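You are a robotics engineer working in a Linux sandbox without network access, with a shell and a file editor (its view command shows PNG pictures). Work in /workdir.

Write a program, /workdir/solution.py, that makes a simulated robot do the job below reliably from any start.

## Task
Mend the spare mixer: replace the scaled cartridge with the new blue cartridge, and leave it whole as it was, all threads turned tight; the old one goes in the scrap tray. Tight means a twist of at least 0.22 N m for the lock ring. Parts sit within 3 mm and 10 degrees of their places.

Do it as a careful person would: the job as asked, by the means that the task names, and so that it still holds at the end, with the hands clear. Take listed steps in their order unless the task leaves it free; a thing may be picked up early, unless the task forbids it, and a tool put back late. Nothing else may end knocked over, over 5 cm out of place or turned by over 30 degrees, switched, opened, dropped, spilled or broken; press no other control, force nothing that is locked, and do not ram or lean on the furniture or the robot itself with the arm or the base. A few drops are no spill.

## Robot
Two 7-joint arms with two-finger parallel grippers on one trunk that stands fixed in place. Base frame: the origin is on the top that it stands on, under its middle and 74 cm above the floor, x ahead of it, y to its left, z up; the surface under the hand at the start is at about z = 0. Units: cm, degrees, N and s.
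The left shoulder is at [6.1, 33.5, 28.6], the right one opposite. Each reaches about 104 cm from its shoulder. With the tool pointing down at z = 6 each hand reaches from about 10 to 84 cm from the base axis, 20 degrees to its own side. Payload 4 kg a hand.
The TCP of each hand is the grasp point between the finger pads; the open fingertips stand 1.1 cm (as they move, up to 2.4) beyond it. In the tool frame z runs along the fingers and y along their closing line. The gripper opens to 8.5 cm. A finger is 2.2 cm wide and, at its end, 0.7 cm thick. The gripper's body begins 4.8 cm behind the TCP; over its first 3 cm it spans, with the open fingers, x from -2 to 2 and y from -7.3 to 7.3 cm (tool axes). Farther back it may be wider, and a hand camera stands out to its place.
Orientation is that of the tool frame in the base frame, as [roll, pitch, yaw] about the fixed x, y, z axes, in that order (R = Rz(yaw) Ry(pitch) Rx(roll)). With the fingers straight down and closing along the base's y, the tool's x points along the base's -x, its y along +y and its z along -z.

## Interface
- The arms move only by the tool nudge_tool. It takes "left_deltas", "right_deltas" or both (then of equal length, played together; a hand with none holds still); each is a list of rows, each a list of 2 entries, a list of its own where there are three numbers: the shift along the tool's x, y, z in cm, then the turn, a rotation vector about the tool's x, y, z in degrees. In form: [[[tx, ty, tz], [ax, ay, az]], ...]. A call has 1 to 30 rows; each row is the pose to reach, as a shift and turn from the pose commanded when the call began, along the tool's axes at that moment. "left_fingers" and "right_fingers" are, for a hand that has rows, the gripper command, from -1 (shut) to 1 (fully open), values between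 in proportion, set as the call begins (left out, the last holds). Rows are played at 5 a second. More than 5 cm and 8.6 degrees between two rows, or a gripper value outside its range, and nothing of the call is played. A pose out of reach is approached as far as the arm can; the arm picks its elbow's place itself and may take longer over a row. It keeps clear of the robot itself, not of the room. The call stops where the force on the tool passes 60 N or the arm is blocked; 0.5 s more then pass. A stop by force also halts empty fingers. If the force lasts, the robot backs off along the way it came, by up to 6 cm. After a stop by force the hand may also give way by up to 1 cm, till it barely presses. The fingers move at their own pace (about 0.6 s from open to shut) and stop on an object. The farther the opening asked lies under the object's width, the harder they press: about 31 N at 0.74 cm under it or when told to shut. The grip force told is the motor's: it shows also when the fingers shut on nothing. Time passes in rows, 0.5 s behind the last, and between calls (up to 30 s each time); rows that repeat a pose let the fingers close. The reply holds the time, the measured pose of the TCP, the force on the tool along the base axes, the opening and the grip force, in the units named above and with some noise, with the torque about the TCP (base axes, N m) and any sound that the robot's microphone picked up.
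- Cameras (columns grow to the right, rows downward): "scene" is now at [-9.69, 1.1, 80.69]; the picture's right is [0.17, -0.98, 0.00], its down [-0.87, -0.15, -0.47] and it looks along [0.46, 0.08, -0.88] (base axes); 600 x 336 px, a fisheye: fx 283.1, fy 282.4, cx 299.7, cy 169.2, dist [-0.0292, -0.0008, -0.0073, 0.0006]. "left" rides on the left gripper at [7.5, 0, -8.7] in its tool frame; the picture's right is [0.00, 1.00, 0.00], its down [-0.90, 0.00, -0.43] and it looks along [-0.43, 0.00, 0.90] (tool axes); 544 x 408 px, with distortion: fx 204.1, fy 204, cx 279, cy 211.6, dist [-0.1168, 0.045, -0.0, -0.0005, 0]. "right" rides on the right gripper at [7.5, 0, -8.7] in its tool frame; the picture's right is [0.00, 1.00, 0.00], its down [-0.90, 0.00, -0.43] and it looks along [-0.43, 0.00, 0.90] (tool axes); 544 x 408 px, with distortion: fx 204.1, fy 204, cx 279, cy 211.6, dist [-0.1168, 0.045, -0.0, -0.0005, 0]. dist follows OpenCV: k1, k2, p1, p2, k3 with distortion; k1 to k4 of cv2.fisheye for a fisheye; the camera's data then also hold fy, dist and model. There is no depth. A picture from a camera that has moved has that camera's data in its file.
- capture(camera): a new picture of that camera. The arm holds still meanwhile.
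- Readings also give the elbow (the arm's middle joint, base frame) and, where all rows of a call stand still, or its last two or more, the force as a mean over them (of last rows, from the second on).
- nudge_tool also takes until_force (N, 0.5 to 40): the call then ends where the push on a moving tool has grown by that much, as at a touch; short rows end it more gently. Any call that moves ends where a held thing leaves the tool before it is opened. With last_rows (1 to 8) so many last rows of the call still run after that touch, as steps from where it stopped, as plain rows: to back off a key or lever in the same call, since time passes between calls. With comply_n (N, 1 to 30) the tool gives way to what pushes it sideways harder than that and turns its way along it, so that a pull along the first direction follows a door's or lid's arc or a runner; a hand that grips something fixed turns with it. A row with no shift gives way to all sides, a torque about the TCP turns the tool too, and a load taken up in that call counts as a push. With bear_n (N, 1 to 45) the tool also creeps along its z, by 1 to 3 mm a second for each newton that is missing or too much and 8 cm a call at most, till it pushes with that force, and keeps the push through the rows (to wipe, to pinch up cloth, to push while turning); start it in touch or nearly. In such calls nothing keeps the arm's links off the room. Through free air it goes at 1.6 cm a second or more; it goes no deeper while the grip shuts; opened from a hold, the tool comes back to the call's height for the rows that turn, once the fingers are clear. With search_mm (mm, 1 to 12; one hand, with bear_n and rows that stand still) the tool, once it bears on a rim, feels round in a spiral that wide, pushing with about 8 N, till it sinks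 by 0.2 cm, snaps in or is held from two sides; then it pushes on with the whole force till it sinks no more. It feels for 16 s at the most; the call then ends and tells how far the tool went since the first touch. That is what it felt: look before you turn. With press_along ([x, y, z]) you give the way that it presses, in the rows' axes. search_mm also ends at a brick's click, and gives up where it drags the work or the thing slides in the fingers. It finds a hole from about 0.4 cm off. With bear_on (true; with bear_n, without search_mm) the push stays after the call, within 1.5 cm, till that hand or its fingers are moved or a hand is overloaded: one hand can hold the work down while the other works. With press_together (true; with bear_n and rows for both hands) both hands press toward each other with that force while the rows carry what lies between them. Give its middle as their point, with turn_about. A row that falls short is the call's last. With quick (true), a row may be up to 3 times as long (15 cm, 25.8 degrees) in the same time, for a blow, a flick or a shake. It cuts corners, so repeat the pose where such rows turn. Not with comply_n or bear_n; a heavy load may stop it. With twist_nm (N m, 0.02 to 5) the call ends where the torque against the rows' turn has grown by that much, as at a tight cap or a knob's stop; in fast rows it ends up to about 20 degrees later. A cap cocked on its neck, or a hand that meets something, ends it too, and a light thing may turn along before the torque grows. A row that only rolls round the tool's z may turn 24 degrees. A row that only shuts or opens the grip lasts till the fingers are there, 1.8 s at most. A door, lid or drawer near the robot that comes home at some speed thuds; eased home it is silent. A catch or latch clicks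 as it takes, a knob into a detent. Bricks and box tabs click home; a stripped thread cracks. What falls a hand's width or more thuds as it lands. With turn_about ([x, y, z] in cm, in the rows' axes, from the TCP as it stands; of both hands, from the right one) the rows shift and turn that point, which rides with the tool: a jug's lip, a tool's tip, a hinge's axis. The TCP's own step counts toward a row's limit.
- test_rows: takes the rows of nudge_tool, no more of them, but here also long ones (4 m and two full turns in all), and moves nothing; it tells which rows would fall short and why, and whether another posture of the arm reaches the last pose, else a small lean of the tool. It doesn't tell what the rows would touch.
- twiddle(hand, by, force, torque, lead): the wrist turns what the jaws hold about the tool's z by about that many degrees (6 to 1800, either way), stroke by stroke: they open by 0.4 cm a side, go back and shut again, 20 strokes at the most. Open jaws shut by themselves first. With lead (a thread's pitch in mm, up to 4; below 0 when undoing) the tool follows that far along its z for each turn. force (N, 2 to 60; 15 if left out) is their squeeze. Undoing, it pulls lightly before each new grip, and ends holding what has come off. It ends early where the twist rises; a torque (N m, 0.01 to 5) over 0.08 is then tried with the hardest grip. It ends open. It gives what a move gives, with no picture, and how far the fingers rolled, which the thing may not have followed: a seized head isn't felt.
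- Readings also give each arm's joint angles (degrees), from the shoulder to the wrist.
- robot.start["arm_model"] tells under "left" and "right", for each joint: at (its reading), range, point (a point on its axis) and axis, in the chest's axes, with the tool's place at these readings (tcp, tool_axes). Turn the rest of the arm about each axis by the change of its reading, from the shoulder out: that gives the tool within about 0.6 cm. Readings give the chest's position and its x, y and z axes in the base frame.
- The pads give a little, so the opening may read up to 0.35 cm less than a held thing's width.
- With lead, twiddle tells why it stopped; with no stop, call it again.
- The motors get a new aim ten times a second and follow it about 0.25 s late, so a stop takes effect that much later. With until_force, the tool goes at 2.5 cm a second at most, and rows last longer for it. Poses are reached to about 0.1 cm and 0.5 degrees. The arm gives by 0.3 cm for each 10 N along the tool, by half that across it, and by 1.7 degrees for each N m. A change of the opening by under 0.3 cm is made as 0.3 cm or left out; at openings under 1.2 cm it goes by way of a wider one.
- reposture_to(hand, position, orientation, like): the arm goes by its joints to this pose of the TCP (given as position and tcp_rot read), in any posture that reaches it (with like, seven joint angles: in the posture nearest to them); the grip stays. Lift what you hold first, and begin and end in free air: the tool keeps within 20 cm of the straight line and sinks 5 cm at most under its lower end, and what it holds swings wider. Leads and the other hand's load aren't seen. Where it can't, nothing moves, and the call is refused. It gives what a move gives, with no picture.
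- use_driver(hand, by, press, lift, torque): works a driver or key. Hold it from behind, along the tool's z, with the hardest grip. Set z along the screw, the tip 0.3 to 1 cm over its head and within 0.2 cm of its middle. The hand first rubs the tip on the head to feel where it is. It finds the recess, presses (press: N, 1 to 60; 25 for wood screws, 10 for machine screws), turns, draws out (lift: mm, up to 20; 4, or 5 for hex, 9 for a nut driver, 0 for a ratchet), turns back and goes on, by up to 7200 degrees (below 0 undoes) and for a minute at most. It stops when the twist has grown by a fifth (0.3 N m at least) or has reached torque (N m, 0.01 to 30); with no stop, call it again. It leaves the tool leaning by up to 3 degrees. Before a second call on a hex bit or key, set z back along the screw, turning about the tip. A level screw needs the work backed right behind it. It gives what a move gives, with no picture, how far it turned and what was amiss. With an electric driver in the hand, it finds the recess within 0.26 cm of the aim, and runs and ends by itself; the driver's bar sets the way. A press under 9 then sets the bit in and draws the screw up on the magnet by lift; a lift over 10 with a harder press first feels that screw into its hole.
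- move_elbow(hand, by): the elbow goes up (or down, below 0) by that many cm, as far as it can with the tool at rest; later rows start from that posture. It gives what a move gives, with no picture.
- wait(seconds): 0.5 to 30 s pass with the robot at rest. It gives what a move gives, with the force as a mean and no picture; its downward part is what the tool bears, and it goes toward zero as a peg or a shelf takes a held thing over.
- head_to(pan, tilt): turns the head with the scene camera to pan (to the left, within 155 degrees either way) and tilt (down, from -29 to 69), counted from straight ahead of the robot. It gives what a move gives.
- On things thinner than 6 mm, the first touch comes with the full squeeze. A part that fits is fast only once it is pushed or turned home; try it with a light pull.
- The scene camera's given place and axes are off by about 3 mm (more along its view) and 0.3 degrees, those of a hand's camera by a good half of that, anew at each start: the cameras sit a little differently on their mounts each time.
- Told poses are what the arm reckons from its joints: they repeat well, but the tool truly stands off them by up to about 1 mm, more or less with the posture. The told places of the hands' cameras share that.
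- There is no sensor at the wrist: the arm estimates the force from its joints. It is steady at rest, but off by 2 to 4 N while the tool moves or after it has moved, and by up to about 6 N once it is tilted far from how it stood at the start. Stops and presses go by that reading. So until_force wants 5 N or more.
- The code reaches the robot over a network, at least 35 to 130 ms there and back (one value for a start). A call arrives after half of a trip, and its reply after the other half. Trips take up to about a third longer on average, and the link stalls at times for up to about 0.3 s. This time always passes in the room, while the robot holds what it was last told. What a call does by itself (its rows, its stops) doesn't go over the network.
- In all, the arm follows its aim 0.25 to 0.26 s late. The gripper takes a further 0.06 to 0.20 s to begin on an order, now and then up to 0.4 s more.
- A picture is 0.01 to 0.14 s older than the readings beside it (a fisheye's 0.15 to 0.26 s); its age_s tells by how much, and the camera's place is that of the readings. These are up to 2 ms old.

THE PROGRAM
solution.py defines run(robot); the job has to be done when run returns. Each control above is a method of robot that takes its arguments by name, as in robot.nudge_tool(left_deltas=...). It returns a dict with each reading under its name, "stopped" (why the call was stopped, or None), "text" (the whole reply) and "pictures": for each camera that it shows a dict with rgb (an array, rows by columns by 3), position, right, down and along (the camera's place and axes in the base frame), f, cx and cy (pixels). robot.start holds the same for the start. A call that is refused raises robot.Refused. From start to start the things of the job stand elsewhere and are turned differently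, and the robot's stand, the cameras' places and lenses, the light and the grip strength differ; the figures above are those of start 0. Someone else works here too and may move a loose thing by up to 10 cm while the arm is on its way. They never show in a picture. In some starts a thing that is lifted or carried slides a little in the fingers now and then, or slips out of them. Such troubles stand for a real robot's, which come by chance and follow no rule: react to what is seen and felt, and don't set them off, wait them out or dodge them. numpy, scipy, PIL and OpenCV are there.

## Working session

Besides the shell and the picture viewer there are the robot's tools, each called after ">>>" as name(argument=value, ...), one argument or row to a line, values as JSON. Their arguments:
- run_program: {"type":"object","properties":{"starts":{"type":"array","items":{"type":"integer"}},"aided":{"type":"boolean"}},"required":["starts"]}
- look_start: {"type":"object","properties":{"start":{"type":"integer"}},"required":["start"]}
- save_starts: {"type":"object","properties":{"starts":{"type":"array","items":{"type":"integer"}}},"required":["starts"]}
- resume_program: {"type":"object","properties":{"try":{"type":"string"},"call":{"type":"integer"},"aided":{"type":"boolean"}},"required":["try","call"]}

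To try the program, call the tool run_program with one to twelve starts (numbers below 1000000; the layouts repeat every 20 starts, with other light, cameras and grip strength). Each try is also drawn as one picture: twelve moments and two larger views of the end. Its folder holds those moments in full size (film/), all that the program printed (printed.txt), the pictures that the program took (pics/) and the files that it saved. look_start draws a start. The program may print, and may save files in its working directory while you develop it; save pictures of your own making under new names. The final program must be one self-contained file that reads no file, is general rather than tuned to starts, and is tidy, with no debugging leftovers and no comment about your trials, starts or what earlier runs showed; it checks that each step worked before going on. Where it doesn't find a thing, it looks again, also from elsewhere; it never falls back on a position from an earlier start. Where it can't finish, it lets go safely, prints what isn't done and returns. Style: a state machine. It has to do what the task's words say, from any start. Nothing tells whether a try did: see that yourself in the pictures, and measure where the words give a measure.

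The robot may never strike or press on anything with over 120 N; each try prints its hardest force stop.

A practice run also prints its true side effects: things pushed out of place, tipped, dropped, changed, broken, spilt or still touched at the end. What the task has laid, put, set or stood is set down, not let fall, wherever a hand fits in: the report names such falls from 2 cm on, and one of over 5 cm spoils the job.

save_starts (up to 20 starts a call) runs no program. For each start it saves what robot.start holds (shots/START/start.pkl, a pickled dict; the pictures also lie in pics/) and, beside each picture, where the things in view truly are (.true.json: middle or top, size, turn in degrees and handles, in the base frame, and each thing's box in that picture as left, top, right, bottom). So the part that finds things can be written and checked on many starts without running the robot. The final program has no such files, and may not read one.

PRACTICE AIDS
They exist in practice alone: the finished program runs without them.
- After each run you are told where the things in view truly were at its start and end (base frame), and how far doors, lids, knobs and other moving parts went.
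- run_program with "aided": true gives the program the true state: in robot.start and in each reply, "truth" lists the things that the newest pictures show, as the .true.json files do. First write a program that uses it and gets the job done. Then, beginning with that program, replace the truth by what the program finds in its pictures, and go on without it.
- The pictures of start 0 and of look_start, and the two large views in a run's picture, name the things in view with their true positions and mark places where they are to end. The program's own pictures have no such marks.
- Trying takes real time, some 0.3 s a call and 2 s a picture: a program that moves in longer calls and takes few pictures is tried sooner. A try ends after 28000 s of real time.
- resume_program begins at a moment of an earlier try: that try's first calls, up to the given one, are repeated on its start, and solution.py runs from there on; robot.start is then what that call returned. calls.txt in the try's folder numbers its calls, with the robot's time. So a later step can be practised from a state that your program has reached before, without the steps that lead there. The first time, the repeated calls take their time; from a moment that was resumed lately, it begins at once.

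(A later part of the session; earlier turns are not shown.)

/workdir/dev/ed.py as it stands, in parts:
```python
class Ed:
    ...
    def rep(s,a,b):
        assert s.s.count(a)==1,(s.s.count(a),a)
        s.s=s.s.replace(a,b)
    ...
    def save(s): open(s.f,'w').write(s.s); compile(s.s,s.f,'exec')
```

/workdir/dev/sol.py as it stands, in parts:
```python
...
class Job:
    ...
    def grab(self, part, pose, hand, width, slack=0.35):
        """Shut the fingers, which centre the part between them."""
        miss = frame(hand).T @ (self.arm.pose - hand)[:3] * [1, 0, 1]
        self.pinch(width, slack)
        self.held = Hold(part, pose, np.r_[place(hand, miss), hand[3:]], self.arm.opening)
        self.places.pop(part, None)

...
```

```bash
cd /workdir/dev; sed -n 1020,1540p sol.py
```

```text
        to_go, stops = THREAD_TURN, 0
        while stops < (3 if to_go < 100 else 6):
            if to_go < -THREAD_TURN:
                raise Trouble("the ring does not get tight")
            hand[Z] = RING.seat + RING.grip + PITCH * max(to_go, 0) / 360
            gone, stopped = self.turn_ring(hand, STROKE[0], rate=10)
            to_go -= gone
            stops = (stops if gone < 30 else 0) + stopped
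        # The wrist springs back from a stop, so the last turn is an unguarded one forward.
        self.arm.roll(-20, 5)
        self.release()
        if self.feel(RING):
            return self.unscrew
        self.done.add(RING)
        return self.inspect

    def press_home(self):
        """Press the uppermost part home, and feel and hear that it is."""
        for _ in range(3):
            proud = self.feel(self.top, press=27 if self.top.snaps else 12)
            if not proud and (self.arm.latched or not self.top.snaps):
                self.done.add(self.top)
                return self.inspect
        print(f"The {self.top.name} does not go home.")
        return self.take_off

    def recover(self):
        """Get the hand empty and clear after a step has failed."""
        self.let_go()
        if self.board is None:
            return self.find_work
        return self.survey if self.mixer is None else self.inspect

    def leave(self):
        """Take the empty hand clear of the work."""
        self.let_go()
        self.move([at_height(self.arm.pose, CEILING)])

    # ------------------------------------------------------------ what stands where

    def home(self, part):
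        return at_height(self.mixer, part.seat)

    def body(self):
        return Box(at_height(self.mixer, NECK_TOP), rounding=2.9, depth=NECK_TOP - BLOCK_TOP)

    def block(self):
        middle = place(self.mixer, (3.3, 0, 0))
        return Box(make_pose(middle, BLOCK_TOP, self.mixer[YAW]), (9.3, 5.5), depth=BLOCK_TOP - BOARD_TOP)

    def ground(self, xy, inset=0.0):
        """The height of what a loose part rests on at these places."""
        tops = {DOME.seat: self.body(), BLOCK_TOP: self.block(), TRAY_FLOOR: self.tray, BOARD_TOP: self.board}
        return np.select([box.outside(xy) < -inset for box in tops.values()], list(tops))

    def floors(self):
        return [self.board, Box(at_height(self.board.pose, 0), (100, 100))]

    def standing(self, but=None):
        """Boxes round the mixer's metal, the parts on it and off it, and the robot's own trunk."""
        spout = make_pose(place(self.mixer, (8, 0, 0)), 14.3, self.mixer[YAW])
        boxes = [self.body(), Box(spout, (7, 0), 1.2, depth=5.0), TRUNK]
        for part in STACK[1:level_of(self.top) + 1]:
            boxes += boxes_of(part, self.home(part))
        for part, pose in self.places.items():
            boxes += boxes_of(part, pose) if part is not but else []
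        return boxes

    def obstacles(self, but=None):
        """All that the hand keeps clear of."""
        if self.mixer is None:
            return [Box(at_height(self.board.pose, SAFE_HEIGHT - 6), self.board.half)]
        boxes = [self.block(), *self.standing(but), *self.surroundings]
        length, width = self.tray.half
        for x, y in ((length, 0), (-length, 0), (0, width), (0, -width)):
            middle = make_pose(place(self.tray.pose, (0.96 * x, 0.96 * y, 0)), TRAY_RIM, self.tray.pose[YAW])
            boxes.append(Box(middle, (length - abs(x), width - abs(y)), 0.25))
        return boxes

    def balls(self, opening):
        return np.vstack([hand_balls(opening), self.held.balls]) if self.held else hand_balls(opening)

    # ------------------------------------------------------------ looking

    def look(self):
        picture = self.robot.capture(camera="left")["pictures"]["left"]
        if self.gain is None:
            self.gain = white_balance(picture["rgb"])
        return View(picture, self.gain, frame(self.arm.pose) @ self.camera_error)

    def look_down(self, xy, height, yaw, turns=range(-150, 181, 30)):
        """A picture from straight above a place, at about this height and yaw, if that is in reach."""
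        rises = [rise for rise in (0, 3, 6, 10, 14) if height + rise - CAMERA[Z] <= CEILING]
        for rise, turn in sorted(product(rises, turns), key=lambda off: 25 * off[0] + abs(off[1])):
            hand = make_pose(xy, height + rise, wrap(yaw + turn, YAW_LOW))
            hand[:3] = place(hand, -CAMERA)
            if clearance([hand], hand_balls(8.5), self.obstacles()) > 1.2 and self.can_reach(hand):
                self.travel(hand, opening=8.5)
                return self.look()
        return None

    def examine(self, part, near, hidden, rise=0.0):
        """A fallen part's pose and how clearly it shows, from above and from all sides in reach."""
        height = near[Z] + 18.5
        views = [self.look_down(near, height, 90)]
        for yaw in (0, 90, 180, 270):
            side = shifted(make_pose(near, yaw=yaw), 11, 0)
            views.append(self.look_down(side, height, yaw + 90, (0, 30, -30, 150, -150, 180)))
        views = [view for view in views if view]
        return read_fallen(views, part, near, hidden, self.ground, rise) if views[1:] else (near, 0.0)

    def overviews(self, *first):
        """Pictures from high above, of these places first and then of all the board."""
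        spots = [(0, 2), (0, 8), (-14, 2), (14, 2), (0, -6), (-14, -5), (14, -5), (0, 16), (0, -14)]
        for spot in [*first, *(place(self.board.pose, (*spot, 0)) for spot in spots)]:
            self.ease_arm()
            if view := self.look_down(spot, 40, yaw=0):
                yield view

    def look_into_mixer(self, yaw):
        """Read the mixer from straight above. Gives its pose, or None if a stray part hides it."""
        for _ in range(4):
            if not (view := self.look_down(self.mixer, 32.5, yaw)):
                raise Trouble("the hand cannot get over the mixer")
            if seen := read_mixer(view, self.mixer, least=0.62 if self.astray else 0.45):
                self.mixer, self.top = seen
                if apart(self.mixer, view.position) < 0.5:
                    return self.mixer
                continue
            rough = find_mixer(view, self.board)
            if self.astray and (rough is None or apart(rough, self.mixer) < 3):
                return None
            if rough is None:
                break
            self.mixer = rough
        self.mixer = None
        raise Trouble("the mixer is not where it was")

    def look_at_tray(self):
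        for view in chain([self.look_down(self.tray.pose, 26, yaw=90)], self.overviews()):
            if view and (tray := find_tray(view)):
                self.tray = tray
                return view
        raise Trouble("the tray is not to be seen")

    def sightings(self, view, part):
        """Rough poses of the patches in a picture that could be this part, the likeliest first."""
        around = Box(self.board.pose, np.add(self.board.half, (15, 24)), depth=0)
        mask = part.colour(view.smooth) & view.stands_out() & view.covered([around])
        mask &= ~view.covered(self.standing(but=part), 0.3) & ~view.covered(self.surroundings)
        blobs = [blob for blob in view.blobs(closed(mask, 7), BOARD_TOP + 2, bridge=2.0)
                 if 0.2 < blob.area / part.area < 4 and blob.girth > 0.6]
        blobs.sort(key=lambda blob: abs(np.log(blob.area / part.area)))
        return [make_pose(blob.core, self.ground(blob.core), bearing(blob.middle - blob.core))
                for blob in blobs]

    def measure(self, part, guess):
        """A loose part's exact pose, if it is about where it is thought to be."""
        for _ in range(4):
            self.places[part] = guess
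            height = max(guess[Z] + part.shape[-1][2] + 14.5, 19.7)
            if not (view := self.look_down(guess, height, guess[YAW] if part is HANDLE else 90)):
                break
            pose, quality = read_part(view, part, at_height(guess, self.ground(guess)))
            if quality > 0.55 and apart(pose, view.position) < 0.5:
                self.places[part] = pose
                return pose
            guesses = [pose] if quality > 0.55 else self.sightings(view, part)
            if not guesses:
                break
            guess = min(guesses, key=lambda other: apart(other, guess))
        del self.places[part]
        return None

    def locate(self, part):
        """Find a loose part: first where it was, then all over the board."""
        if part in self.places and (pose := self.measure(part, self.places[part])) is not None:
            return pose
        for view in self.overviews():
            for guess in self.sightings(view, part)[:2]:
                if (pose := self.measure(part, guess)) is not None:
                    return pose
        raise Trouble(f"the {part.name} is not to be seen")

    def search(self, part):
        """Find a part that may lie anyhow, beginning where it was last known to be."""
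        last, tried = self.places.pop(part, self.board.pose), []
        best, clearest = None, 0.04
        for guess in self.guesses(part, last):
            if all(apart(guess, other) > 2 for other in tried):
                tried.append(guess)
                near = shifted(guess, 2.5 * (part is HANDLE), 0)
                pose, clarity = self.examine(part, near, hidden=self.standing())
                if clarity > clearest:
                    best, clearest = pose, clarity
                if clarity > 0.11:
                    break
        if best is None:
            raise Trouble(f"the {part.name} is not to be seen")
        self.places[part] = best
        return best

    def guesses(self, part, last):
        """The places where a fallen part may lie, as they come into view."""
        for view in self.overviews(last):
            yield from sorted(self.sightings(view, part), key=lambda guess: apart(guess, last))
        yield last

    def still_there(self, part, pose):
        seen, quality = self.look().fit(part.edges[:2], pose)
        return quality > 0.25 and apart(seen, pose) < 0.6

    # ------------------------------------------------------------ going

    def route(self, goal, opening):
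        """Up, over and down to a pose, no higher than is needed to pass what stands between."""
        start, balls = self.arm.pose, self.balls(opening)
        boxes = self.obstacles() + self.floors()
        track = self.track(start, goal) if self.held else [start, goal]
        for height in [*np.arange(max(start[Z], goal[Z]), CEILING), CEILING]:
            corners = [at_height(pose, height) for pose in track]
            poses = np.vstack(np.linspace(corners[:-1], corners[1:], 30))
            if clearance(poses, balls, boxes) > (2.2 if self.held else 1.0):
                break
        goals = corners + [goal]
        return [pose for pose, last in zip(goals, [start] + corners) if np.abs(pose - last).max() > 0.01]

    def track(self, start, goal):
        """The corners of a short way that carries a part as little as may be over the mixer."""
        def cost(corners):
            points = np.linspace(corners[:-1], corners[1:], 30)[..., :2]
            over = sum(box.outside(points) < 3 for box in self.standing()[:2])
            return (1 + 3 * over.mean(0)) @ [apart(*leg) for leg in zip(corners, corners[1:])]

        sides = [np.r_[shifted(self.mixer, ahead, left)[:2], (start + goal)[2:] / 2]
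                 for ahead, left in product((4, 12), (-9, 9))]
        return min([[start, goal], *([start, side, goal] for side in sides)], key=cost)

    def ease_arm(self):
        """Bring the hand upright, and the arm into an easy posture."""
        if frame(self.arm.pose)[Z, Z] < 0.98:
            self.arm.follow([upright_over(self.arm.pose)])
        if self.arm.is_cramped():
            over = make_pose(self.board.pose, SAFE_HEIGHT, self.arm.pose[YAW])
            self.arm.follow(self.route(over, self.arm.opening) or [over])
            if self.arm.pose[Z] > PASSING_HEIGHT - 1:
                with suppress(self.robot.Refused):
                    self.arm.straighten(over[:3])

    def can_reach(self, goal, *further):
        """Whether the hand can get to a pose, on to further ones and out, and has not failed to."""
        if any((np.abs(goal - aim) < [2, 2, 2, 25, 10, 10]).all() for aim in self.failed_aims):
            return False
        self.aim = goal
        way_out = upright_over([goal, *further][-1])
        return self.arm.can_follow([*self.route(goal, self.arm.opening), *further, way_out])

    def check_hold(self):
        if self.held and abs(self.arm.opening - self.held.width) > 0.45:
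            self.aim = None
            raise Trouble(f"the {self.held.part.name} has slipped")

    def move(self, goals, **options):
        stopped = self.arm.follow(goals, **options)
        self.check_hold()
        if stopped or np.linalg.norm((self.arm.pose - goals[-1])[:3]) > 1.2:
            raise Trouble(stopped or "the hand falls short")

    def travel(self, goal, opening=None):
        if opening is not None and self.arm.pose[Z] < 11:
            self.move([at_height(self.arm.pose, 11)])
        goals = self.route(goal, max(opening or 0, self.arm.opening))
        self.move(goals or [goal], opening=opening, step=2.5 if self.held else 4.0)

    def settle(self, goal):
        for _ in range(3):
            if apart(self.arm.pose, goal) > 0.04 or abs(self.arm.pose[Z] - goal[Z]) > 0.1:
                self.move([goal])

    def touch(self, lowest):
        """Go straight down until something bears the hand twice alike. Gives the height of that."""
        goal, last = at_height(self.arm.pose, lowest), np.inf
        for _ in range(4):
            stopped = self.arm.follow([goal], step=0.25, until_force=6)
            self.check_hold()
            height = self.arm.pose[Z]
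            if last - height < 0.2:
                return last
            if not stopped:
                break
            last = height
        raise Trouble("nothing is felt under the hand")

    # ------------------------------------------------------------ handling

    def reach_round(self, hand, width):
        """Bring the open fingers down on both sides of a part on the mixer."""
        self.travel(raised(hand, 4.5), opening=width + 2)
        self.lower_to(hand)

    def lower_to(self, hand):
        for _ in range(2):
            self.arm.follow([hand], step=0.5, until_force=8)
            if np.linalg.norm((self.arm.pose - hand)[:3]) < 0.3:
                return self.settle(hand)
        raise Trouble("something is under the fingers")

    def pinch(self, width, slack=0.35):
        self.arm.stay(opening=0)
        if abs(self.arm.opening - width) > slack:
            raise Trouble(f"the fingers hold {self.arm.opening:.1f} cm, not {width:.1f}")

    def grab(self, part, pose, hand, width, slack=0.35):
        """Shut the fingers, which centre the part between them."""
        miss = frame(hand).T @ (self.arm.pose - hand)[:3] * [1, 0, 1]
        self.pinch(width, slack)
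        self.held = Hold(part, pose, np.r_[place(hand, miss), hand[3:]], self.arm.opening)
        self.places.pop(part, None)

    def release(self):
        self.held = None
        self.arm.stay(opening=self.arm.opening + 2)
        self.move([backed(self.arm.pose, 4.5)])

    def let_go(self):
        """Set down what is still held, or note where it was lost, and raise the open hand."""
        self.arm.stay(5)
        if self.held and self.arm.opening > 0.4:
            self.held.width = self.arm.opening
            return self.set_down()
        if self.held:
            self.astray, self.held = self.held.part, None
            self.places[self.astray] = make_pose(self.arm.pose, BOARD_TOP)
        self.arm.stay(opening=self.arm.opening + 1.5)
        if self.arm.pose[Z] < PASSING_HEIGHT - 1:
            self.arm.follow([backed(self.arm.pose, 4)], step=1.5)
        self.arm.follow([upright_over(self.arm.pose)])

    def stands_ready(self, part, pose):
        """Whether a part stands square where the hand can get at it."""
        exact = self.measure(part, pose) if frame(pose)[Z, Z] > 0.88 else None
        axis = X if part is HANDLE else Z
        return (exact is not None and frame(exact)[:, axis] @ frame(pose)[:, axis] > 0.992
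                and any(self.can_reach(hand) for hand, _ in self.grasps(part, exact)))

    def grasps(self, part, pose):
        """Poses of the hand on a loose part, with the part's, the best first."""
        choices = []
        for turn in part.grip_turns or range(0, 360, 30):
            yaw = wrap(turn + (pose[YAW] if part.grip_turns else 90), YAW_LOW)
            own = pose if part.grip_turns else make_pose(pose, pose[Z], yaw)
            for lean in (0, 15, -15, 30, -30):
                tilt = pose[TILT] * np.cos(np.radians(turn)) + lean
                hand = hand_on(place(pose, (0, 0, part.grip - PADS)), yaw, tilt, self.ground(pose))
                room = clearance([hand], hand_balls(part.width + 2), self.obstacles(but=part))
                if room > 0.1:
                    cost = abs(lean) + 0.03 * abs(yaw - MID_YAW) - 8 * min(room, 2)
                    choices.append((cost, hand, own))
        return [choice[1:] for choice in sorted(choices, key=lambda choice: choice[0])]

    def pick_up(self, part):
        for _ in range(4):
            for hand, pose in self.grasps(part, self.locate(part)):
                if self.can_reach(hand):
                    break
            else:
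                raise Trouble(f"the hand cannot get at the {part.name}")
            self.travel(raised(hand, 5), opening=part.width + 2)
            if self.still_there(part, pose):
                self.lower_to(hand)
                if self.still_there(part, pose):
                    return self.grab(part, pose, hand, part.width)
        raise Trouble(f"the {part.name} does not keep its place")

    def pinches(self, part, pose):
        """Poses of the hand on a part that lies anyhow, with their costs and the widths between the pads."""
        boxes = self.obstacles(but=part)
        for point, lines, width in part.pinches:
            balls, centre = hand_balls(width + 1.5), place(pose, point)
            level = [way for way in lines @ frame(pose).T if abs(way[Z]) < 0.25]
            for way, side, tilt in product(level, (-90, 90), (*range(-60, 61, 15), -68, 68)):
                ground = self.ground(centre + np.outer((-1, 0, 1), way) * (width / 2 + 1)).max() + 0.1
                hand = hand_on(centre, wrap(bearing(way) + side, YAW_LOW), tilt, ground)
                approach = [hand, backed(hand, 2.5), *(raised(backed(hand, 5), by) for by in (0, 3, 6, 9))]
                room = min(clearance(approach, balls, boxes), clearance([hand], hand_balls(width), boxes) + 0.2)
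                hold = Hold(part, pose, hand, width)
                if (room > 0 and ground < centre[Z] and hold.fits(width + 1.5)
                        and clearance(approach[:2], balls, self.floors()) > 0):
                    cost = hold.landings()[0][0] + 0.08 * abs(tilt) + 4 * np.hypot(*point[:2])
                    yield cost - 5 * min(room, 1.5), hand, width

    def take_as_it_lies(self, part, pose):
        """Grip a fallen part so that the hand can turn it as near upright as may be, if it can."""
        for _, hand, width in sorted(self.pinches(part, pose), key=lambda choice: choice[0]):
            before = backed(hand, 5)
            after = raised(hand, 5) if pose[Z] > 2 * BLOCK_TOP else before
            if self.can_reach(before, hand, after, at_height(after, PASSING_HEIGHT)):
                self.travel(before, opening=width + 1.5)
                self.lower_to(hand)
                self.grab(part, pose, hand, width, slack=0.8)
                if self.arm.follow([after], step=0.5, until_force=10):
                    self.release()
                    raise Trouble(f"the {part.name} is stuck")
                return True
        return False

    def drag(self, part, pose):
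        """Draw a part that the fingers cannot get round into the open, with their tips on its top."""
        skin, boxes = place(pose, part.skin), self.obstacles(but=part)
        top, balls = skin[:, Z].max(), np.c_[part.skin, np.zeros(len(skin))]
        crown = skin[skin[:, Z] > top - 0.6].mean(0)

        def is_level(pull):
            swept = skin + np.linspace(pull[:3] / 4, pull[:3], 4)[:, None]
            return (self.ground(swept, inset=0.3) < skin[:, Z] + 0.5).all()

        def cost(pull):
            room = [min(clearance([pose + share * pull], balls, boxes), 3) for share in (0.5, 1, 1)]
            return 0.3 * max(self.board.outside(pose + pull), -5) + 0.1 * apart(pull, (0, 0)) - sum(room)

        pulls = [make_pose(way) for far in (2.5, 5, 9) for way in arc(far, 0, -15, 345, 12)]
        pulls = sorted(filter(is_level, pulls), key=cost)
        yaws = sorted(range(YAW_LOW + 15, YAW_LOW + 360, 30), key=lambda yaw: abs(yaw - MID_YAW))
        for pull, tilt, yaw in product(pulls[:5], (0, 12, -12, 25, -25), yaws):
            hand = make_pose(crown, top, yaw, tilt)
            hand[:3] = place(hand, (-0.8 * np.sign(tilt), 0, TIPS))
            way = [raised(hand, 3), hand, hand + pull]
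            if clearance(way, hand_balls(0), boxes) > 0.2 and self.can_reach(*way):
                self.travel(way[0], opening=0)
                self.touch(hand[Z] - 4)
                self.arm.stay(5, bear_n=10)
                self.arm.follow([self.arm.pose + pull], step=0.25, bear_n=10)
                self.places[part] = pose + pull
                return self.move([raised(self.arm.pose, 5)], step=1.0)
        raise Trouble(f"the hand cannot get at the {part.name}")

    def landing_spots(self, landing):
        """Poses of the hand that leave the held part in the open, or in the tray if it is scrap."""
        length, width = np.subtract(self.board.half, 4.0)
        spots = place(self.board.pose, np.mgrid[-length:length:1.5, -width:width:1.0, 0:1].reshape(3, -1).T)
        handy, spout = shifted(self.mixer, -2, 9), shifted(self.mixer, 20, 0)
        spots = sorted(spots[(self.ground(spots) == BOARD_TOP) & (TOO_NEAR.outside(spots) > 0)],
                       key=lambda spot: apart(spot, handy) - 0.6 * apart(spot, spout))
        in_tray = [at_height(self.tray.pose, TRAY_FLOOR)]
        yaws = [wrap(self.mixer[YAW] + turn, YAW_LOW) for turn in range(0, 360, 30)]
        yaws.sort(key=lambda yaw: 4 * abs(wrap(2 * (yaw - self.mixer[YAW]))) + abs(yaw - self.arm.pose[YAW]))
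        for choice, yaw in product([in_tray, spots] if self.held.part is OLD else [spots], yaws):
            hand = landing + make_pose(yaw=yaw)
            hand[:2] -= place(hand, self.held.balls[:, :3]).mean(0)[:2]
            hands = (hand + make_pose(spot, spot[Z]) for spot in choice)
            yield from islice((hand for hand in hands if self.has_room(hand, choice is in_tray)), 0, 12, 6)

    def has_room(self, hand, for_good):
        """Whether the held part can be let go at this pose and, if need be, taken up again."""
        part, settled = self.held.part, self.held.settled(hand, BOARD_TOP)
        points = np.vstack([place(hand, self.held.balls[:, :3]), place(settled, part.skin)])
        if self.board.outside(points).max() > -1.5:
            return False
        boxes = self.obstacles()
        if not for_good and any(box.outside(points).min() < 2 for box in boxes):
            return False
        room = clearance([hand, backed(hand, 4.5)], self.balls(self.held.width + 2), boxes)
        return room > 0.2 if for_good else room > 1.5 and bool(self.grasps(part, settled))

    def set_down(self):
        for _, landing in self.held.landings():
            for hand in self.landing_spots(landing):
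                if self.can_reach(hand, backed(hand, 4.5)):
                    self.travel(raised(hand, 5))
                    self.touch(hand[Z] - 4.0)
                    level = self.ground(place(hand, self.held.offset))
                    self.places[self.held.part] = self.held.settled(hand, level)
                    return self.release()
        raise Trouble(f"there is no room for the {self.held.part.name}")

    def turn_ring(self, hand, end, rate):
        """Roll the wrist toward the yaw `end`, with a new grip at the pose `hand` if it is there.

        Gives how far it went, and whether the ring's twist stopped it.
        """
        if abs(end - self.arm.pose[YAW]) < 20:
            self.arm.stay(opening=RING.width + 1.5)
            self.arm.roll(hand[YAW] - self.arm.pose[YAW], 22)
            self.settle(hand)
            self.pinch(RING.width)
        before = self.arm.pose[YAW]
        stopped = self.arm.roll(end - before, rate, PITCH, twist_nm=TIGHT)
        if stopped and "torque" not in stopped:
            raise Trouble(stopped)
        return abs(self.arm.pose[YAW] - before), bool(stopped)

    def pull_ring(self):
        """Whether a light pull lifts the gripped ring."""
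        hand = self.arm.pose
        if self.arm.follow([raised(hand, 1.5)], step=0.25, until_force=6):
            self.arm.follow([hand], step=0.5)
        else:
            self.held = Hold(RING, raised(hand, -RING.grip), hand, RING.width)
        return self.held is not None

    def feel(self, part, press=0):
        """Rest the fingertips on a part on the mixer. Gives how far it stands proud, if it does."""
        opening, height = part.probe
        above = at_height(self.mixer, height + part.entry + 1)
        self.travel(above, opening=opening)
        self.arm.stay(2)
        felt = self.touch(height - 0.8)
        if press and felt < height + 0.6:
            self.arm.stay(10, bear_n=press)
            felt = self.arm.pose[Z]
        if self.arm.follow([above]):
            self.move([above])
        return felt - height if felt > height + 0.3 else 0.0


def run(robot):
    Job(robot).run()
```

```bash
cd /workdir/dev; cat wrap.py res.py prep_inject.py lg.sh sm.py sr.py ed.py; tail -60 ../solution.py
```

```text
# ======================= dev wrapper =======================
import pickle, sys, traceback, builtins, time as _time
_LOG = open('log.txt', 'w')
def log(*a):
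    print(*a, file=_LOG); _LOG.flush()
_print = builtins.print
np.set_printoptions(precision=2, suppress=True, linewidth=200)
NAMES = ['blue cartridge', 'lock ring', 'dome cover', 'mixer handle', 'scaled cartridge', 'spare mixer', 'scrap tray']
def _axis(t):
    a = np.radians(t['yaw']); k = {'spare mixer': 4.87, 'mixer handle': 3.38, 'blue cartridge': -0.15, 'scaled cartridge': -0.15}.get(t['name'], 0)
    return np.array(t['centre'][:2]) + k * np.array([np.cos(a), np.sin(a)])
class Proxy:
    def __init__(s, r):
        s.r = r; s.start = r.start; s.Refused = r.Refused; s.T = {}; s.data = []; s.falls = []; s.last = r.start; s.job = None; s.n = 0; s.rel = None; s.note(r.start)
    def note(s, rep):
        held = s.job.held.part.name.replace('handle', 'mixer handle') if s.job and s.job.held else None
        if not held: s.rel = None
        for t in rep.get('truth') or []:
            n = t['name']
            if n not in NAMES: continue
            o = s.T.get(n)
            if n == held:
                R = Rotation.from_euler('xyz', s.last['left_tcp_rot'], degrees=True).as_matrix()
                rel = R.T @ (np.array(t['centre']) - s.last['left_position'])
                if s.rel is None: s.rel = (rel, t['tilt'])
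                elif np.linalg.norm(rel - s.rel[0]) > 0.25 or abs(t['tilt'] - s.rel[1]) > 2:
                    log('   !! INHAND', s.last['time'], n, rel - s.rel[0], 'tilt', t['tilt'], t['centre'], 'op', s.last['left_opening']); s.rel = (rel, t['tilt'])
            elif o and (np.linalg.norm(np.array(o['centre']) - t['centre']) > 0.25 or (n != 'lock ring' and abs(wrap(o['yaw'] - t['yaw'])) > 2)):
                log('   !! MOVED', s.last['time'], n, o['centre'], o['yaw'], '->', t['centre'], t['yaw'], t['tilt'])
            s.T[n] = t
    def __getattr__(s, name):
        f = getattr(s.r, name)
        def g(**kw):
            s.n += 1
            if s.n > globals().get('LIMIT', 900): raise RuntimeError('call limit')
            rep = f(**kw)
            if 'left_position' in rep:
                s.last = rep
                if rep['stopped'] and 'as much as was asked' not in rep['stopped']: log('   !! STOP', s.n, rep['time'], rep['left_position'], rep['stopped'])
                if rep.get('heard'): log('   heard', rep['time'], rep['heard'])
            s.note(rep)
            if name == 'capture':
                s.data.append(dict(call=s.n, state=s.state, pic=rep['pictures'][kw['camera']], last={k: v for k, v in s.last.items() if k not in ('pictures', 'truth')}, known=dict(s.T), gain=s.job.gain, err=s.job.camera_error.copy()))
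            if name == 'test_rows' and 'every row is in reach' not in rep: log('   unreachable', rep['text'][:150].replace('\n', ' | '))
            return rep
        return g
def _trace(cls, name, fmt=None, state=False):
    f = getattr(cls, name)
    def g(self, *a, **k):
        if state: P.state = name; log(name.upper(), 'call', P.n, 't', P.last['time'], self.top.name if self.top else None)
        r = f(self, *a, **k)
        if fmt: log('  ', name, *fmt(self, a, r))
        return r
    g.__name__ = name; setattr(cls, name, g)
def _err(name, pose):
    t = P.T.get(name.replace('handle', 'mixer handle'))
    if t is None or pose is None: return ''
    return 'err', pose[:2] - (_foot(t['name'])[:2] if t['name'] in CEN else _axis(t)), round(wrap(pose[3] - t['yaw'] - 180), 1), 'tilt', t['tilt']
for _n in STATES if 'STATES' in globals() else 'find_work survey inspect take_off unscrew put_away scrap lift_off retrieve put_on tighten press_home recover leave'.split(): _trace(Job, _n, state=True)
_trace(Job, 'look_into_mixer', lambda s, a, r: (r, s.top and s.top.name, *_err('spare mixer', r)))
_trace(Job, 'measure', lambda s, a, r: (a[0].name, r, *_err(a[0].name, r)))
CEN = {'mixer handle': (3.39, 0, 1.45), 'blue cartridge': (-0.15, 0, 3.4), 'scaled cartridge': (-0.15, 0, 3.4), 'dome cover': (0, 0, 1.45), 'lock ring': (0, 0, 0.85)}
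def _foot(n):
    t = P.T[n]; p = make_pose(t['centre'], t['centre'][2], t['yaw'] + 180, t['tilt']); p[:3] = place(p, -np.array(CEN[n])); return p
def _hold(s):
    if not s.held or not P.T: return ()
    n = s.held.part.name.replace('handle', 'mixer handle')
    if n not in P.T: return ()
    f = _foot(n); h = s.arm.pose; e = (f - np.r_[place(h, s.held.offset), angles_of(frame(h) @ s.held.axes)])[:5]; e[3] = wrap(e[3])
    return 'true-believed', e, 'off axis', f[:2] - _axis(P.T['spare mixer']) if apart(f, s.mixer) < 2 else ''
_trace(Job, 'touch', lambda s, a, r: (r, 'lowest', round(a[0], 2), *_hold(s)))
_trace(Job, 'feel', lambda s, a, r: (a[0].name, round(r, 2)))
_trace(Job, 'grab', lambda s, a, r: (a[0].name, s.arm.pose, s.held.offset, s.arm.opening))
_trace(Job, 'search', lambda s, a, r: (a[0].name, r, 'TRUE', [P.T.get(a[0].name.replace('handle', 'mixer handle'), {}).get(k) for k in ('centre', 'yaw', 'tilt')]))
_trace(Job, 'stands_ready', lambda s, a, r: (r,))
_trace(Job, 'still_there', lambda s, a, r: (r,))
_st = Arm.straighten
def _s(s, *a):
    j = s.reading('joint angles'); t = s.reply['time']
    try: _st(s, *a)
    finally: log('   straighten', j, '->', s.reading('joint angles'), round(s.reply['time'] - t, 1), [l for l in s.reply['text'].split('\n') if not l.startswith(('left_', 'right_', 'chest', 'head', 'time'))])
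Arm.straighten = _s
_trace(Job, 'release', lambda s, a, r: (s.arm.pose,))
_trace(Arm, 'roll', lambda s, a, r: (round(a[0]), 'yaw', round(s.pose[3], 1), 'z', s.pose[2], 'T', s.reading('ft_torque')[2], 'F', s.reading('wrist_force'), bool(r), P.T.get('lock ring', {}).get('yaw')))
_fit = View.fit
def _f(self, edges, pose, **k):
    r = _fit(self, edges, pose, **k); _LOG.write(' q%.2f/%.2f' % (r[1], apart(r[0], pose))); return r
View.fit = _f
_rf = read_fallen
def read_fallen(views, part, near, hidden, ground, k=0):
    t = _time.process_time(); r = _rf(views, part, near, hidden, ground, k); log('   fallen', part.name, r[0], round(float(r[1]), 3), round(_time.process_time() - t, 1)); k and log('   perch mid', place(r[0], CEN[part.name.replace('handle', 'mixer handle')]), 'lean', np.degrees(np.arccos(frame(r[0])[2, 2])).round(), 'TRUE', [P.T.get(part.name.replace('handle', 'mixer handle'), {}).get(k) for k in ('centre', 'yaw', 'tilt')])
    j = P.job; P.falls.append(dict(idx=len(P.data) - len(views), n=len(views), part=part.name, near=near, hidden=[vars(b) for b in hidden], mixer=j.mixer.copy(), board=vars(j.board), tray=vars(j.tray), surr=[vars(b) for b in j.surroundings], top=j.top and j.top.name, places={k.name: v for k, v in j.places.items()})); return r
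def run(robot):
    global P
    P = Proxy(robot); P.state = ''
    def pr(*a, **k):
        if k.get('file') is None: log('  ##', *a)
        _print(*a, **k)
    builtins.print = pr
    P.job = Job(P)
    try:
        if 'prepare' in globals(): prepare(P.job)
        P.job.run()
    except Exception:
        log(traceback.format_exc()); _print(traceback.format_exc()[-600:])
    finally:
        builtins.print = _print
        log('END', P.n, P.last['time'], [(n, t['centre'], t['yaw'], t['tilt']) for n, t in P.T.items()])
        pickle.dump(P.data, open('data.pkl', 'wb')); pickle.dump(P.falls, open('falls.pkl', 'wb'))
_trace(Job, 'drag', lambda s, a, r: (a[0].name, s.arm.pose, 'believed', s.places[a[0]], 'TRUE', [P.T.get(a[0].name.replace('handle', 'mixer handle'), {}).get(k) for k in ('centre', 'yaw', 'tilt')]))
_lt = Job.lower_to
def _l(s, hand):
    try: return _lt(s, hand)
    except Trouble: log('  ## lower_to', hand, 'at', s.arm.pose, s.arm.reading('wrist_force')); raise
Job.lower_to = _l
# res.py RUN PART TOP : dev build for resuming with the job's knowledge of that run restored
import sys,pickle,re
run,part,top=sys.argv[1:4]
d=pickle.load(open('/workdir/runs/%s/falls.pkl'%run,'rb'))[-1]
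D=pickle.load(open('/workdir/runs/%s/data.pkl'%run,'rb'))[-1]
def box(b): return "Box(np.array(%s), %s, %s, %s)"%([float(x) for x in b['pose']],tuple(float(x) for x in b['half']),b['rounding'],b['depth'])
L=open('/workdir/runs/%s/log.txt'%run).read()
src='''
LIMIT = 900
def prepare(job):
    job.board, job.tray, job.surroundings = %s, %s, [%s]
    job.mixer, job.top, job.astray = np.array(%s), %s, %s
    job.gain, job.camera_error = np.array(%s), np.array(%s)
    for p in (HANDLE, DOME, RING, BLUE):
        n = p.name.replace('handle', 'mixer handle')
        if p is not job.astray and n in P.T and P.T[n]['centre'][2] < 8: job.places[p] = _foot(n)
    job.find_work = job.inspect
    job.take_off = job.unscrew = job.put_on = job.leave
    %s
'''%(box(d['board']),box(d['tray']),', '.join(box(b) for b in d['surr']),d['mixer'].tolist(),top,part,D['gain'].tolist(),D['err'].tolist(),' '.join(sys.argv[4:]))
open('/workdir/solution.py','w').write(open('sol.py').read()+open('wrap.py').read()+src)

LIMIT = 1300
def prepare(job):
    rng = np.random.default_rng(int(abs(P.start['left_position'][0]) * 100) + globals().get('SEED', 0))
    plan = {(part, 'put_away') for part in (HANDLE, DOME, RING, OLD)} | {(part, 'put_on') for part in STACK[1:] if rng.random() < 0.3}
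    follow = job.arm.follow
    def dropping(goals, step=4.0, **o):
        if job.held and step == 2.5 and (job.held.part, P.state) in plan:
            plan.remove((job.held.part, P.state))
            poses = job.arm.way(goals, globals().get("FINE", 1.2), 8.0)
            gone = np.cumsum(np.linalg.norm(np.diff([job.arm.pose] + poses, axis=0)[:, :3], axis=1))
            d = rng.uniform(*globals().get("DROP", (4, 19))) if P.state == 'put_away' else rng.uniform(15, 30)
            k = min(int(np.searchsorted(gone, d)), len(poses) - 2)
            for a in range(0, k + 1, 25):
                if job.arm.play(job.arm.rows(poses[a:min(a + 25, k + 1)])): return job.arm.reply['stopped']
            log('   INJECT', job.held.part.name, poses[k][:3] - job.mixer[:3])
            job.arm.play(job.arm.rows([poses[k]] + [at_height(p, poses[k][Z]) for p in poses[k + 1:k + 3]]), opening=job.held.width + 1.0)
            job.arm.stay(opening=0)
            return 'the held thing left the tool'
        return follow(goals, step, **o)
    job.arm.follow = dropping
#!/bin/bash
# lg.sh rundir from to : compact log
sed -e 's/ q[0-9.]*\/[0-9.]*//g' -e 's/left hand would fall short: row [0-9, ]*//' -e 's/stopped in row [0-9]* (left hand): //' -e 's/; the commanded pose is now the measured one//' -e 's/ (1 is at the shoulder)//' -e 's/  */ /g' /workdir/runs/$1/log.txt | awk '{k=substr($0,1,12); if (k==p && k ~ /unreach/) {n++; next}; if (n) print "    (+" n ")"; n=0; p=k; print}' | cut -c1-${4:-170} | sed -n ${2:-1},${3:-80}p
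import sys,glob,re
for d in sorted(glob.glob('/workdir/runs/%s_start*'%sys.argv[1]),key=lambda s:int(s.split('start')[-1])):
    L=open(d+'/log.txt').read().split('\n')
    print('==',d.split('/')[-1],[l for l in L if l.startswith('END')][0][:16])
    st=''
    for l in L:
        l=re.sub(r' q\d\.\d\d/\d+\.\d\d','',l).strip()
        if re.match(r'[A-Z_]+ call',l): st=l.split()[0]+'@'+l.split()[2]; continue
        show=False
        if l.startswith('##') and 'is mended' not in l: show=True
        if 'Traceback' in l or 'Error' in l: show=True
        if '!! STOP' in l and 'torque grew' not in l and not (st.startswith('PRESS') and 'left the tool' in l): show=True; l=l.replace('; the commanded pose is now the measured one','').replace('stopped in ','').replace('(left hand)','')
        if '!! INHAND' in l: show=True
        if '!! MOVED' in l and not (st.startswith('UNSCREW') and 'lock ring' in l) and not (st.startswith('PUT_AWAY') and 'handle' in l and l.endswith('19')): show=True
        m=re.match(r'touch ([\d.]+) lowest ([\d.]+) true-bel',l)
        if m and st.startswith('PUT_ON') and float(m[1])-float(m[2])>(1.45 if 15<float(m[2])<16 else 1.15): show=True
        if l.startswith('feel') and float(l.split()[-1])>0.15: show=True
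        if 'still_there False' in l: show=True
        if l.startswith('measure') and 'None' in l: show=True
        if show: print('  ',st,l[:150])
import sys,glob,re
# summary of recoveries: one line per drop, details only for long ones
for d in sorted(glob.glob('/workdir/runs/%s*'%sys.argv[1]),key=lambda s:int(re.findall(r'start(\d+)',s)[0])):
    L=open(d+'/log.txt').read().split('\n')
    print('==',d.split('/')[-1],([l for l in L if l.startswith('END')]+[''])[0][:16])
    st='';groups=[[]]
    for l in L:
        l=re.sub(r' q\d\.\d\d/\d+\.\d\d','',l).strip(); l=re.sub(r' +',' ',l)
        if re.match(r'[A-Z_]+ call',l): st=l.split()[0][:4]+'@'+l.split()[2]; continue
        show=l.startswith(('##','search','INJECT','drag')) or 'Error' in l or ('!! STOP' in l and 'torque grew' not in l and not st.startswith('PRES'))
        if st.startswith('RETR') and l.startswith(('grab','release')): show=True
        if st.startswith('RETR') and l.startswith('fallen') and float(l.split()[-2])<0.13: show=True
        if 'slipped' in l or 'is mended' in l: show=False
        if show:
            l=re.sub(r'(\d+\.\d)\d',r'\1',l) if not l.startswith('fallen') else l
            l=re.sub(r'stopped in row \d+ \(left hand\): |; the commanded.*','',l)
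            if l.startswith('INJECT') or 'left the tool' in l and not st.startswith('RETR'): groups.append([])
            groups[-1].append(st+' '+l[:125])
    n=int(sys.argv[2]) if len(sys.argv)>2 else 12
    for g in groups:
        if not g: continue
        ns=sum(' search' in l for l in g)
        if not any('##' in l or 'Error' in l or 'drag' in l or 'fallen' in l for l in g) and ns<=3 and len(sys.argv)<4:
            print('   ',g[0][:48],'->',[int(re.findall(r'(\d+)\]$',l)[0]) for l in g if ' search' in l])
        else:
            for l in g[:n]: print('  ',l)
            if len(g)>n: print('   ...',len(g),g[-1])
class Ed:
    def __init__(s,f): s.f=f; s.s=open(f).read()
    def rep(s,a,b):
        assert s.s.count(a)==1,(s.s.count(a),a)
        s.s=s.s.replace(a,b)
    def fn(s,name,new,indent=4):
        """replace a def (up to the next def/class/section at the same or lower indent)"""
        import re
        m=list(re.finditer(r'^%sdef %s\('%(' '*indent,name),s.s,re.M)); assert len(m)==1,(name,len(m))
        a=m[0].start(); e=re.compile(r'\n\n+(?= {0,%d}[^ \n])'%indent).search(s.s,a)
        end=e.start()+1 if e else len(s.s)
        if not new: end=e.end()
        s.s=s.s[:a]+new+s.s[end:]
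    def save(s): open(s.f,'w').write(s.s); compile(s.s,s.f,'exec')
    if n not in P.T: return ()
    f = _foot(n); h = s.arm.pose; e = (f - np.r_[place(h, s.held.offset), angles_of(frame(h) @ s.held.axes)])[:5]; e[3] = wrap(e[3])
    return 'true-believed', e, 'off axis', f[:2] - _axis(P.T['spare mixer']) if apart(f, s.mixer) < 2 else ''
_trace(Job, 'touch', lambda s, a, r: (r, 'lowest', round(a[0], 2), *_hold(s)))
_trace(Job, 'feel', lambda s, a, r: (a[0].name, round(r, 2)))
_trace(Job, 'grab', lambda s, a, r: (a[0].name, s.arm.pose, s.held.offset, s.arm.opening))
_trace(Job, 'search', lambda s, a, r: (a[0].name, r, 'TRUE', [P.T.get(a[0].name.replace('handle', 'mixer handle'), {}).get(k) for k in ('centre', 'yaw', 'tilt')]))
_trace(Job, 'stands_ready', lambda s, a, r: (r,))
_trace(Job, 'still_there', lambda s, a, r: (r,))
_st = Arm.straighten
def _s(s, *a):
    j = s.reading('joint angles'); t = s.reply['time']
    try: _st(s, *a)
    finally: log('   straighten', j, '->', s.reading('joint angles'), round(s.reply['time'] - t, 1), [l for l in s.reply['text'].split('\n') if not l.startswith(('left_', 'right_', 'chest', 'head', 'time'))])
Arm.straighten = _s
_trace(Job, 'release', lambda s, a, r: (s.arm.pose,))
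_trace(Arm, 'roll', lambda s, a, r: (round(a[0]), 'yaw', round(s.pose[3], 1), 'z', s.pose[2], 'T', s.reading('ft_torque')[2], 'F', s.reading('wrist_force'), bool(r), P.T.get('lock ring', {}).get('yaw')))
_fit = View.fit
def _f(self, edges, pose, **k):
    r = _fit(self, edges, pose, **k); _LOG.write(' q%.2f/%.2f' % (r[1], apart(r[0], pose))); return r
View.fit = _f
_rf = read_fallen
def read_fallen(views, part, near, hidden, ground, k=0):
    t = _time.process_time(); r = _rf(views, part, near, hidden, ground, k); log('   fallen', part.name, r[0], round(float(r[1]), 3), round(_time.process_time() - t, 1)); k and log('   perch mid', place(r[0], CEN[part.name.replace('handle', 'mixer handle')]), 'lean', np.degrees(np.arccos(frame(r[0])[2, 2])).round(), 'TRUE', [P.T.get(part.name.replace('handle', 'mixer handle'), {}).get(k) for k in ('centre', 'yaw', 'tilt')])
    j = P.job; P.falls.append(dict(idx=len(P.data) - len(views), n=len(views), part=part.name, near=near, hidden=[vars(b) for b in hidden], mixer=j.mixer.copy(), board=vars(j.board), tray=vars(j.tray), surr=[vars(b) for b in j.surroundings], top=j.top and j.top.name, places={k.name: v for k, v in j.places.items()})); return r
def run(robot):
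    global P
    P = Proxy(robot); P.state = ''
    def pr(*a, **k):
        if k.get('file') is None: log('  ##', *a)
        _print(*a, **k)
    builtins.print = pr
    P.job = Job(P)
    try:
        if 'prepare' in globals(): prepare(P.job)
        P.job.run()
    except Exception:
        log(traceback.format_exc()); _print(traceback.format_exc()[-600:])
    finally:
        builtins.print = _print
        log('END', P.n, P.last['time'], [(n, t['centre'], t['yaw'], t['tilt']) for n, t in P.T.items()])
        pickle.dump(P.data, open('data.pkl', 'wb')); pickle.dump(P.falls, open('falls.pkl', 'wb'))
_trace(Job, 'drag', lambda s, a, r: (a[0].name, s.arm.pose, 'believed', s.places[a[0]], 'TRUE', [P.T.get(a[0].name.replace('handle', 'mixer handle'), {}).get(k) for k in ('centre', 'yaw', 'tilt')]))
_lt = Job.lower_to
def _l(s, hand):
    try: return _lt(s, hand)
    except Trouble: log('  ## lower_to', hand, 'at', s.arm.pose, s.arm.reading('wrist_force')); raise
Job.lower_to = _l

LIMIT = 900
def prepare(job):
    job.board, job.tray, job.surroundings = Box(np.array([33.641252851210496, 0.6881143689139861, 1.0, 90.0, 0.0, 0.0]), (27.749996185302734, 13.374998092651367), 0.0, 50.0), Box(np.array([39.766623928977495, -19.612809526763108, 3.5, 90.0, 0.0, 0.0]), (5.5, 4.5), 0.0, 2.5), [Box(np.array([33.64125285121048, -57.06188181638875, 14.0, 90.0, 0.0, 0.0]), (15.0, 45.0), 0.0, 14), Box(np.array([33.64125285121051, 58.43811055421672, 14.0, 90.0, 0.0, 0.0]), (15.0, 45.0), 0.0, 14), Box(np.array([81.01625094386186, 0.6881143689139756, 30.0, 90.0, 0.0, 0.0]), (60.0, 10.0), 0.0, 30), Box(np.array([58.74106731232699, -39.911417961201565, 3.0, 90.0, 0.0, 0.0]), (40.0, 10.0), 0.0, 3), Box(np.array([60.24106731232699, -39.911417961201565, 6.0, 90.0, 0.0, 0.0]), (40.0, 10.0), 0.0,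 6), Box(np.array([61.74106731232699, -39.911417961201565, 9.0, 90.0, 0.0, 0.0]), (40.0, 10.0), 0.0, 9), Box(np.array([63.24106731232699, -39.911417961201565, 12.0, 90.0, 0.0, 0.0]), (40.0, 10.0), 0.0, 12), Box(np.array([64.74106731232699, -39.911417961201565, 15.0, 90.0, 0.0, 0.0]), (40.0, 10.0), 0.0, 15), Box(np.array([66.24106731232699, -39.91141796120157, 18.0, 90.0, 0.0, 0.0]), (40.0, 10.0), 0.0, 18), Box(np.array([67.74106731232699, -39.91141796120157, 21.0, 90.0, 0.0, 0.0]), (40.0, 10.0), 0.0, 21), Box(np.array([69.24106731232699, -39.91141796120157, 24.0, 90.0, 0.0, 0.0]), (40.0, 10.0), 0.0, 24), Box(np.array([70.74106731232699, -39.91141796120157, 27.0, 90.0, 0.0, 0.0]), (40.0, 10.0), 0.0, 27)]
    job.mixer, job.top, job.astray = np.array([35.05372224437149, -1.5290919020446876, 0.0, 90.03650244509771, 0.0, 0.0]), DOME, HANDLE
    job.gain, job.camera_error = np.array([1.2195122241973877, 1.231021761894226, 1.3537906408309937]), np.array([-0.12160070470662873, 0.04887120375607975, 0.0])
    for p in (HANDLE, DOME, RING, BLUE):
        n = p.name.replace('handle', 'mixer handle')
        if p is not job.astray and n in P.T and P.T[n]['centre'][2] < 8: job.places[p] = _foot(n)
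    job.find_work = job.inspect
    job.take_off = job.unscrew = job.put_on = job.leave
    
```

```bash
cd /workdir/dev; cat > e26.py <<'EOF'
from ed import Ed
e=Ed('sol.py')
e.rep("if self.held and self.arm.opening > 0.4:","if self.held and self.arm.opening > 0.2:")
e.rep("self.grab(part, pose, hand, width, slack=0.8)","self.grab(part, pose, hand, width, slack=min(0.8, 0.7 * width))")
e.save()
EOF
python3 e26.py; python3 res.py 048_start11 HANDLE DOME; grep -n "" ../runs/048_start11/calls.txt | sed -n '520,540p' | cut -c1-150; grep -n "call" ../runs/048_start11/log.txt | head -30; wc -l ../runs/048_start11/calls.txt
```

```text
520:520 317.3 s nudge_tool
521:521 318.2 s nudge_tool
522:522 319.2 s nudge_tool
523:523 320.7 s nudge_tool
524:524 323.5 s nudge_tool
525:525 323.6 s test_rows
526:526 331.7 s nudge_tool
527:527 333.9 s nudge_tool
528:528 338.8 s nudge_tool
529:529 340.0 s nudge_tool
530:530 341.6 s nudge_tool
531:531 342.7 s nudge_tool
532:532 347.6 s nudge_tool
533:533 347.7 s test_rows
534:534 350.1 s nudge_tool
535:535 350.1 s capture
536:536 350.2 s test_rows
1:INSPECT call 0 t 48.1 dome cover
3:RETRIEVE call 3 t 50.1 dome cover
346:INSPECT call 447 t 267.2 dome cover
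348:RETRIEVE call 451 t 275.6 dome cover
365:INSPECT call 495 t 342.7 dome cover
367:RETRIEVE call 499 t 350.1 dome cover
368:Traceback (most recent call last):
404:    if s.n > globals().get('LIMIT', 900): raise RuntimeError('call limit')
406:RuntimeError: call limit
536 ../runs/048_start11/calls.txt
```

>>> resume_program(
  try="048_start11",
  call=532,
  aided=true,
)

```text
start 11: the program ran to its end; ended at 782 s after 528 calls; force stops 0; side effects: none; picture: runs/049_start11/film.png
truly, at the start (base frame, cm): blue cartridge middle [33.0, 21.6, 4.4], turned 98.0 degrees; dome cover middle [35.1, -1.5, 15.3], turned -90.0 degrees; mixer handle middle [35.1, 1.9, 18.5], turned -90.0 degrees; mixer scrap top [39.6, -19.5, 1.4], turned -90.0 degrees; spare mixer middle [35.1, 3.4, 8.1], turned -90.0 degrees; scrap tray middle [39.6, -19.5, 2.3], turned -90.0 degrees; mixer parts board middle [33.6, 1.0, 0.5], turned -90.0 degrees; mixer leaflet middle [61.1, -23.2, 13.3], turned -95.0 degrees
truly, at the end (base frame, cm): blue cartridge middle [33.0, 21.6, 4.4], turned 98.0 degrees; lock ring middle [35.1, -1.5, 14.9], turned -90.0 degrees; dome cover middle [35.1, -1.5, 15.3], turned -90.0 degrees; mixer handle middle [25.7, -15.6, 1.9], turned 155.0 degrees; scaled cartridge middle [35.1, -1.6, 15.2], turned -90.0 degrees; mixer scrap top [40.2, -19.2, 1.4], turned -88.0 degrees; spare mixer middle [35.1, 3.4, 8.1], turned -90.0 degrees; mixer parts board middle [33.6, 1.0, 0.5], turned -90.0 degrees; scrap tray middle [40.2, -19.2, 2.3], turned -88.0 degrees; mixer leaflet middle [61.1, -23.2, 13.3], turned -95.0 degrees
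Not done: scaled cartridge, blue cartridge, lock ring, dome cover, handle not in place.
```

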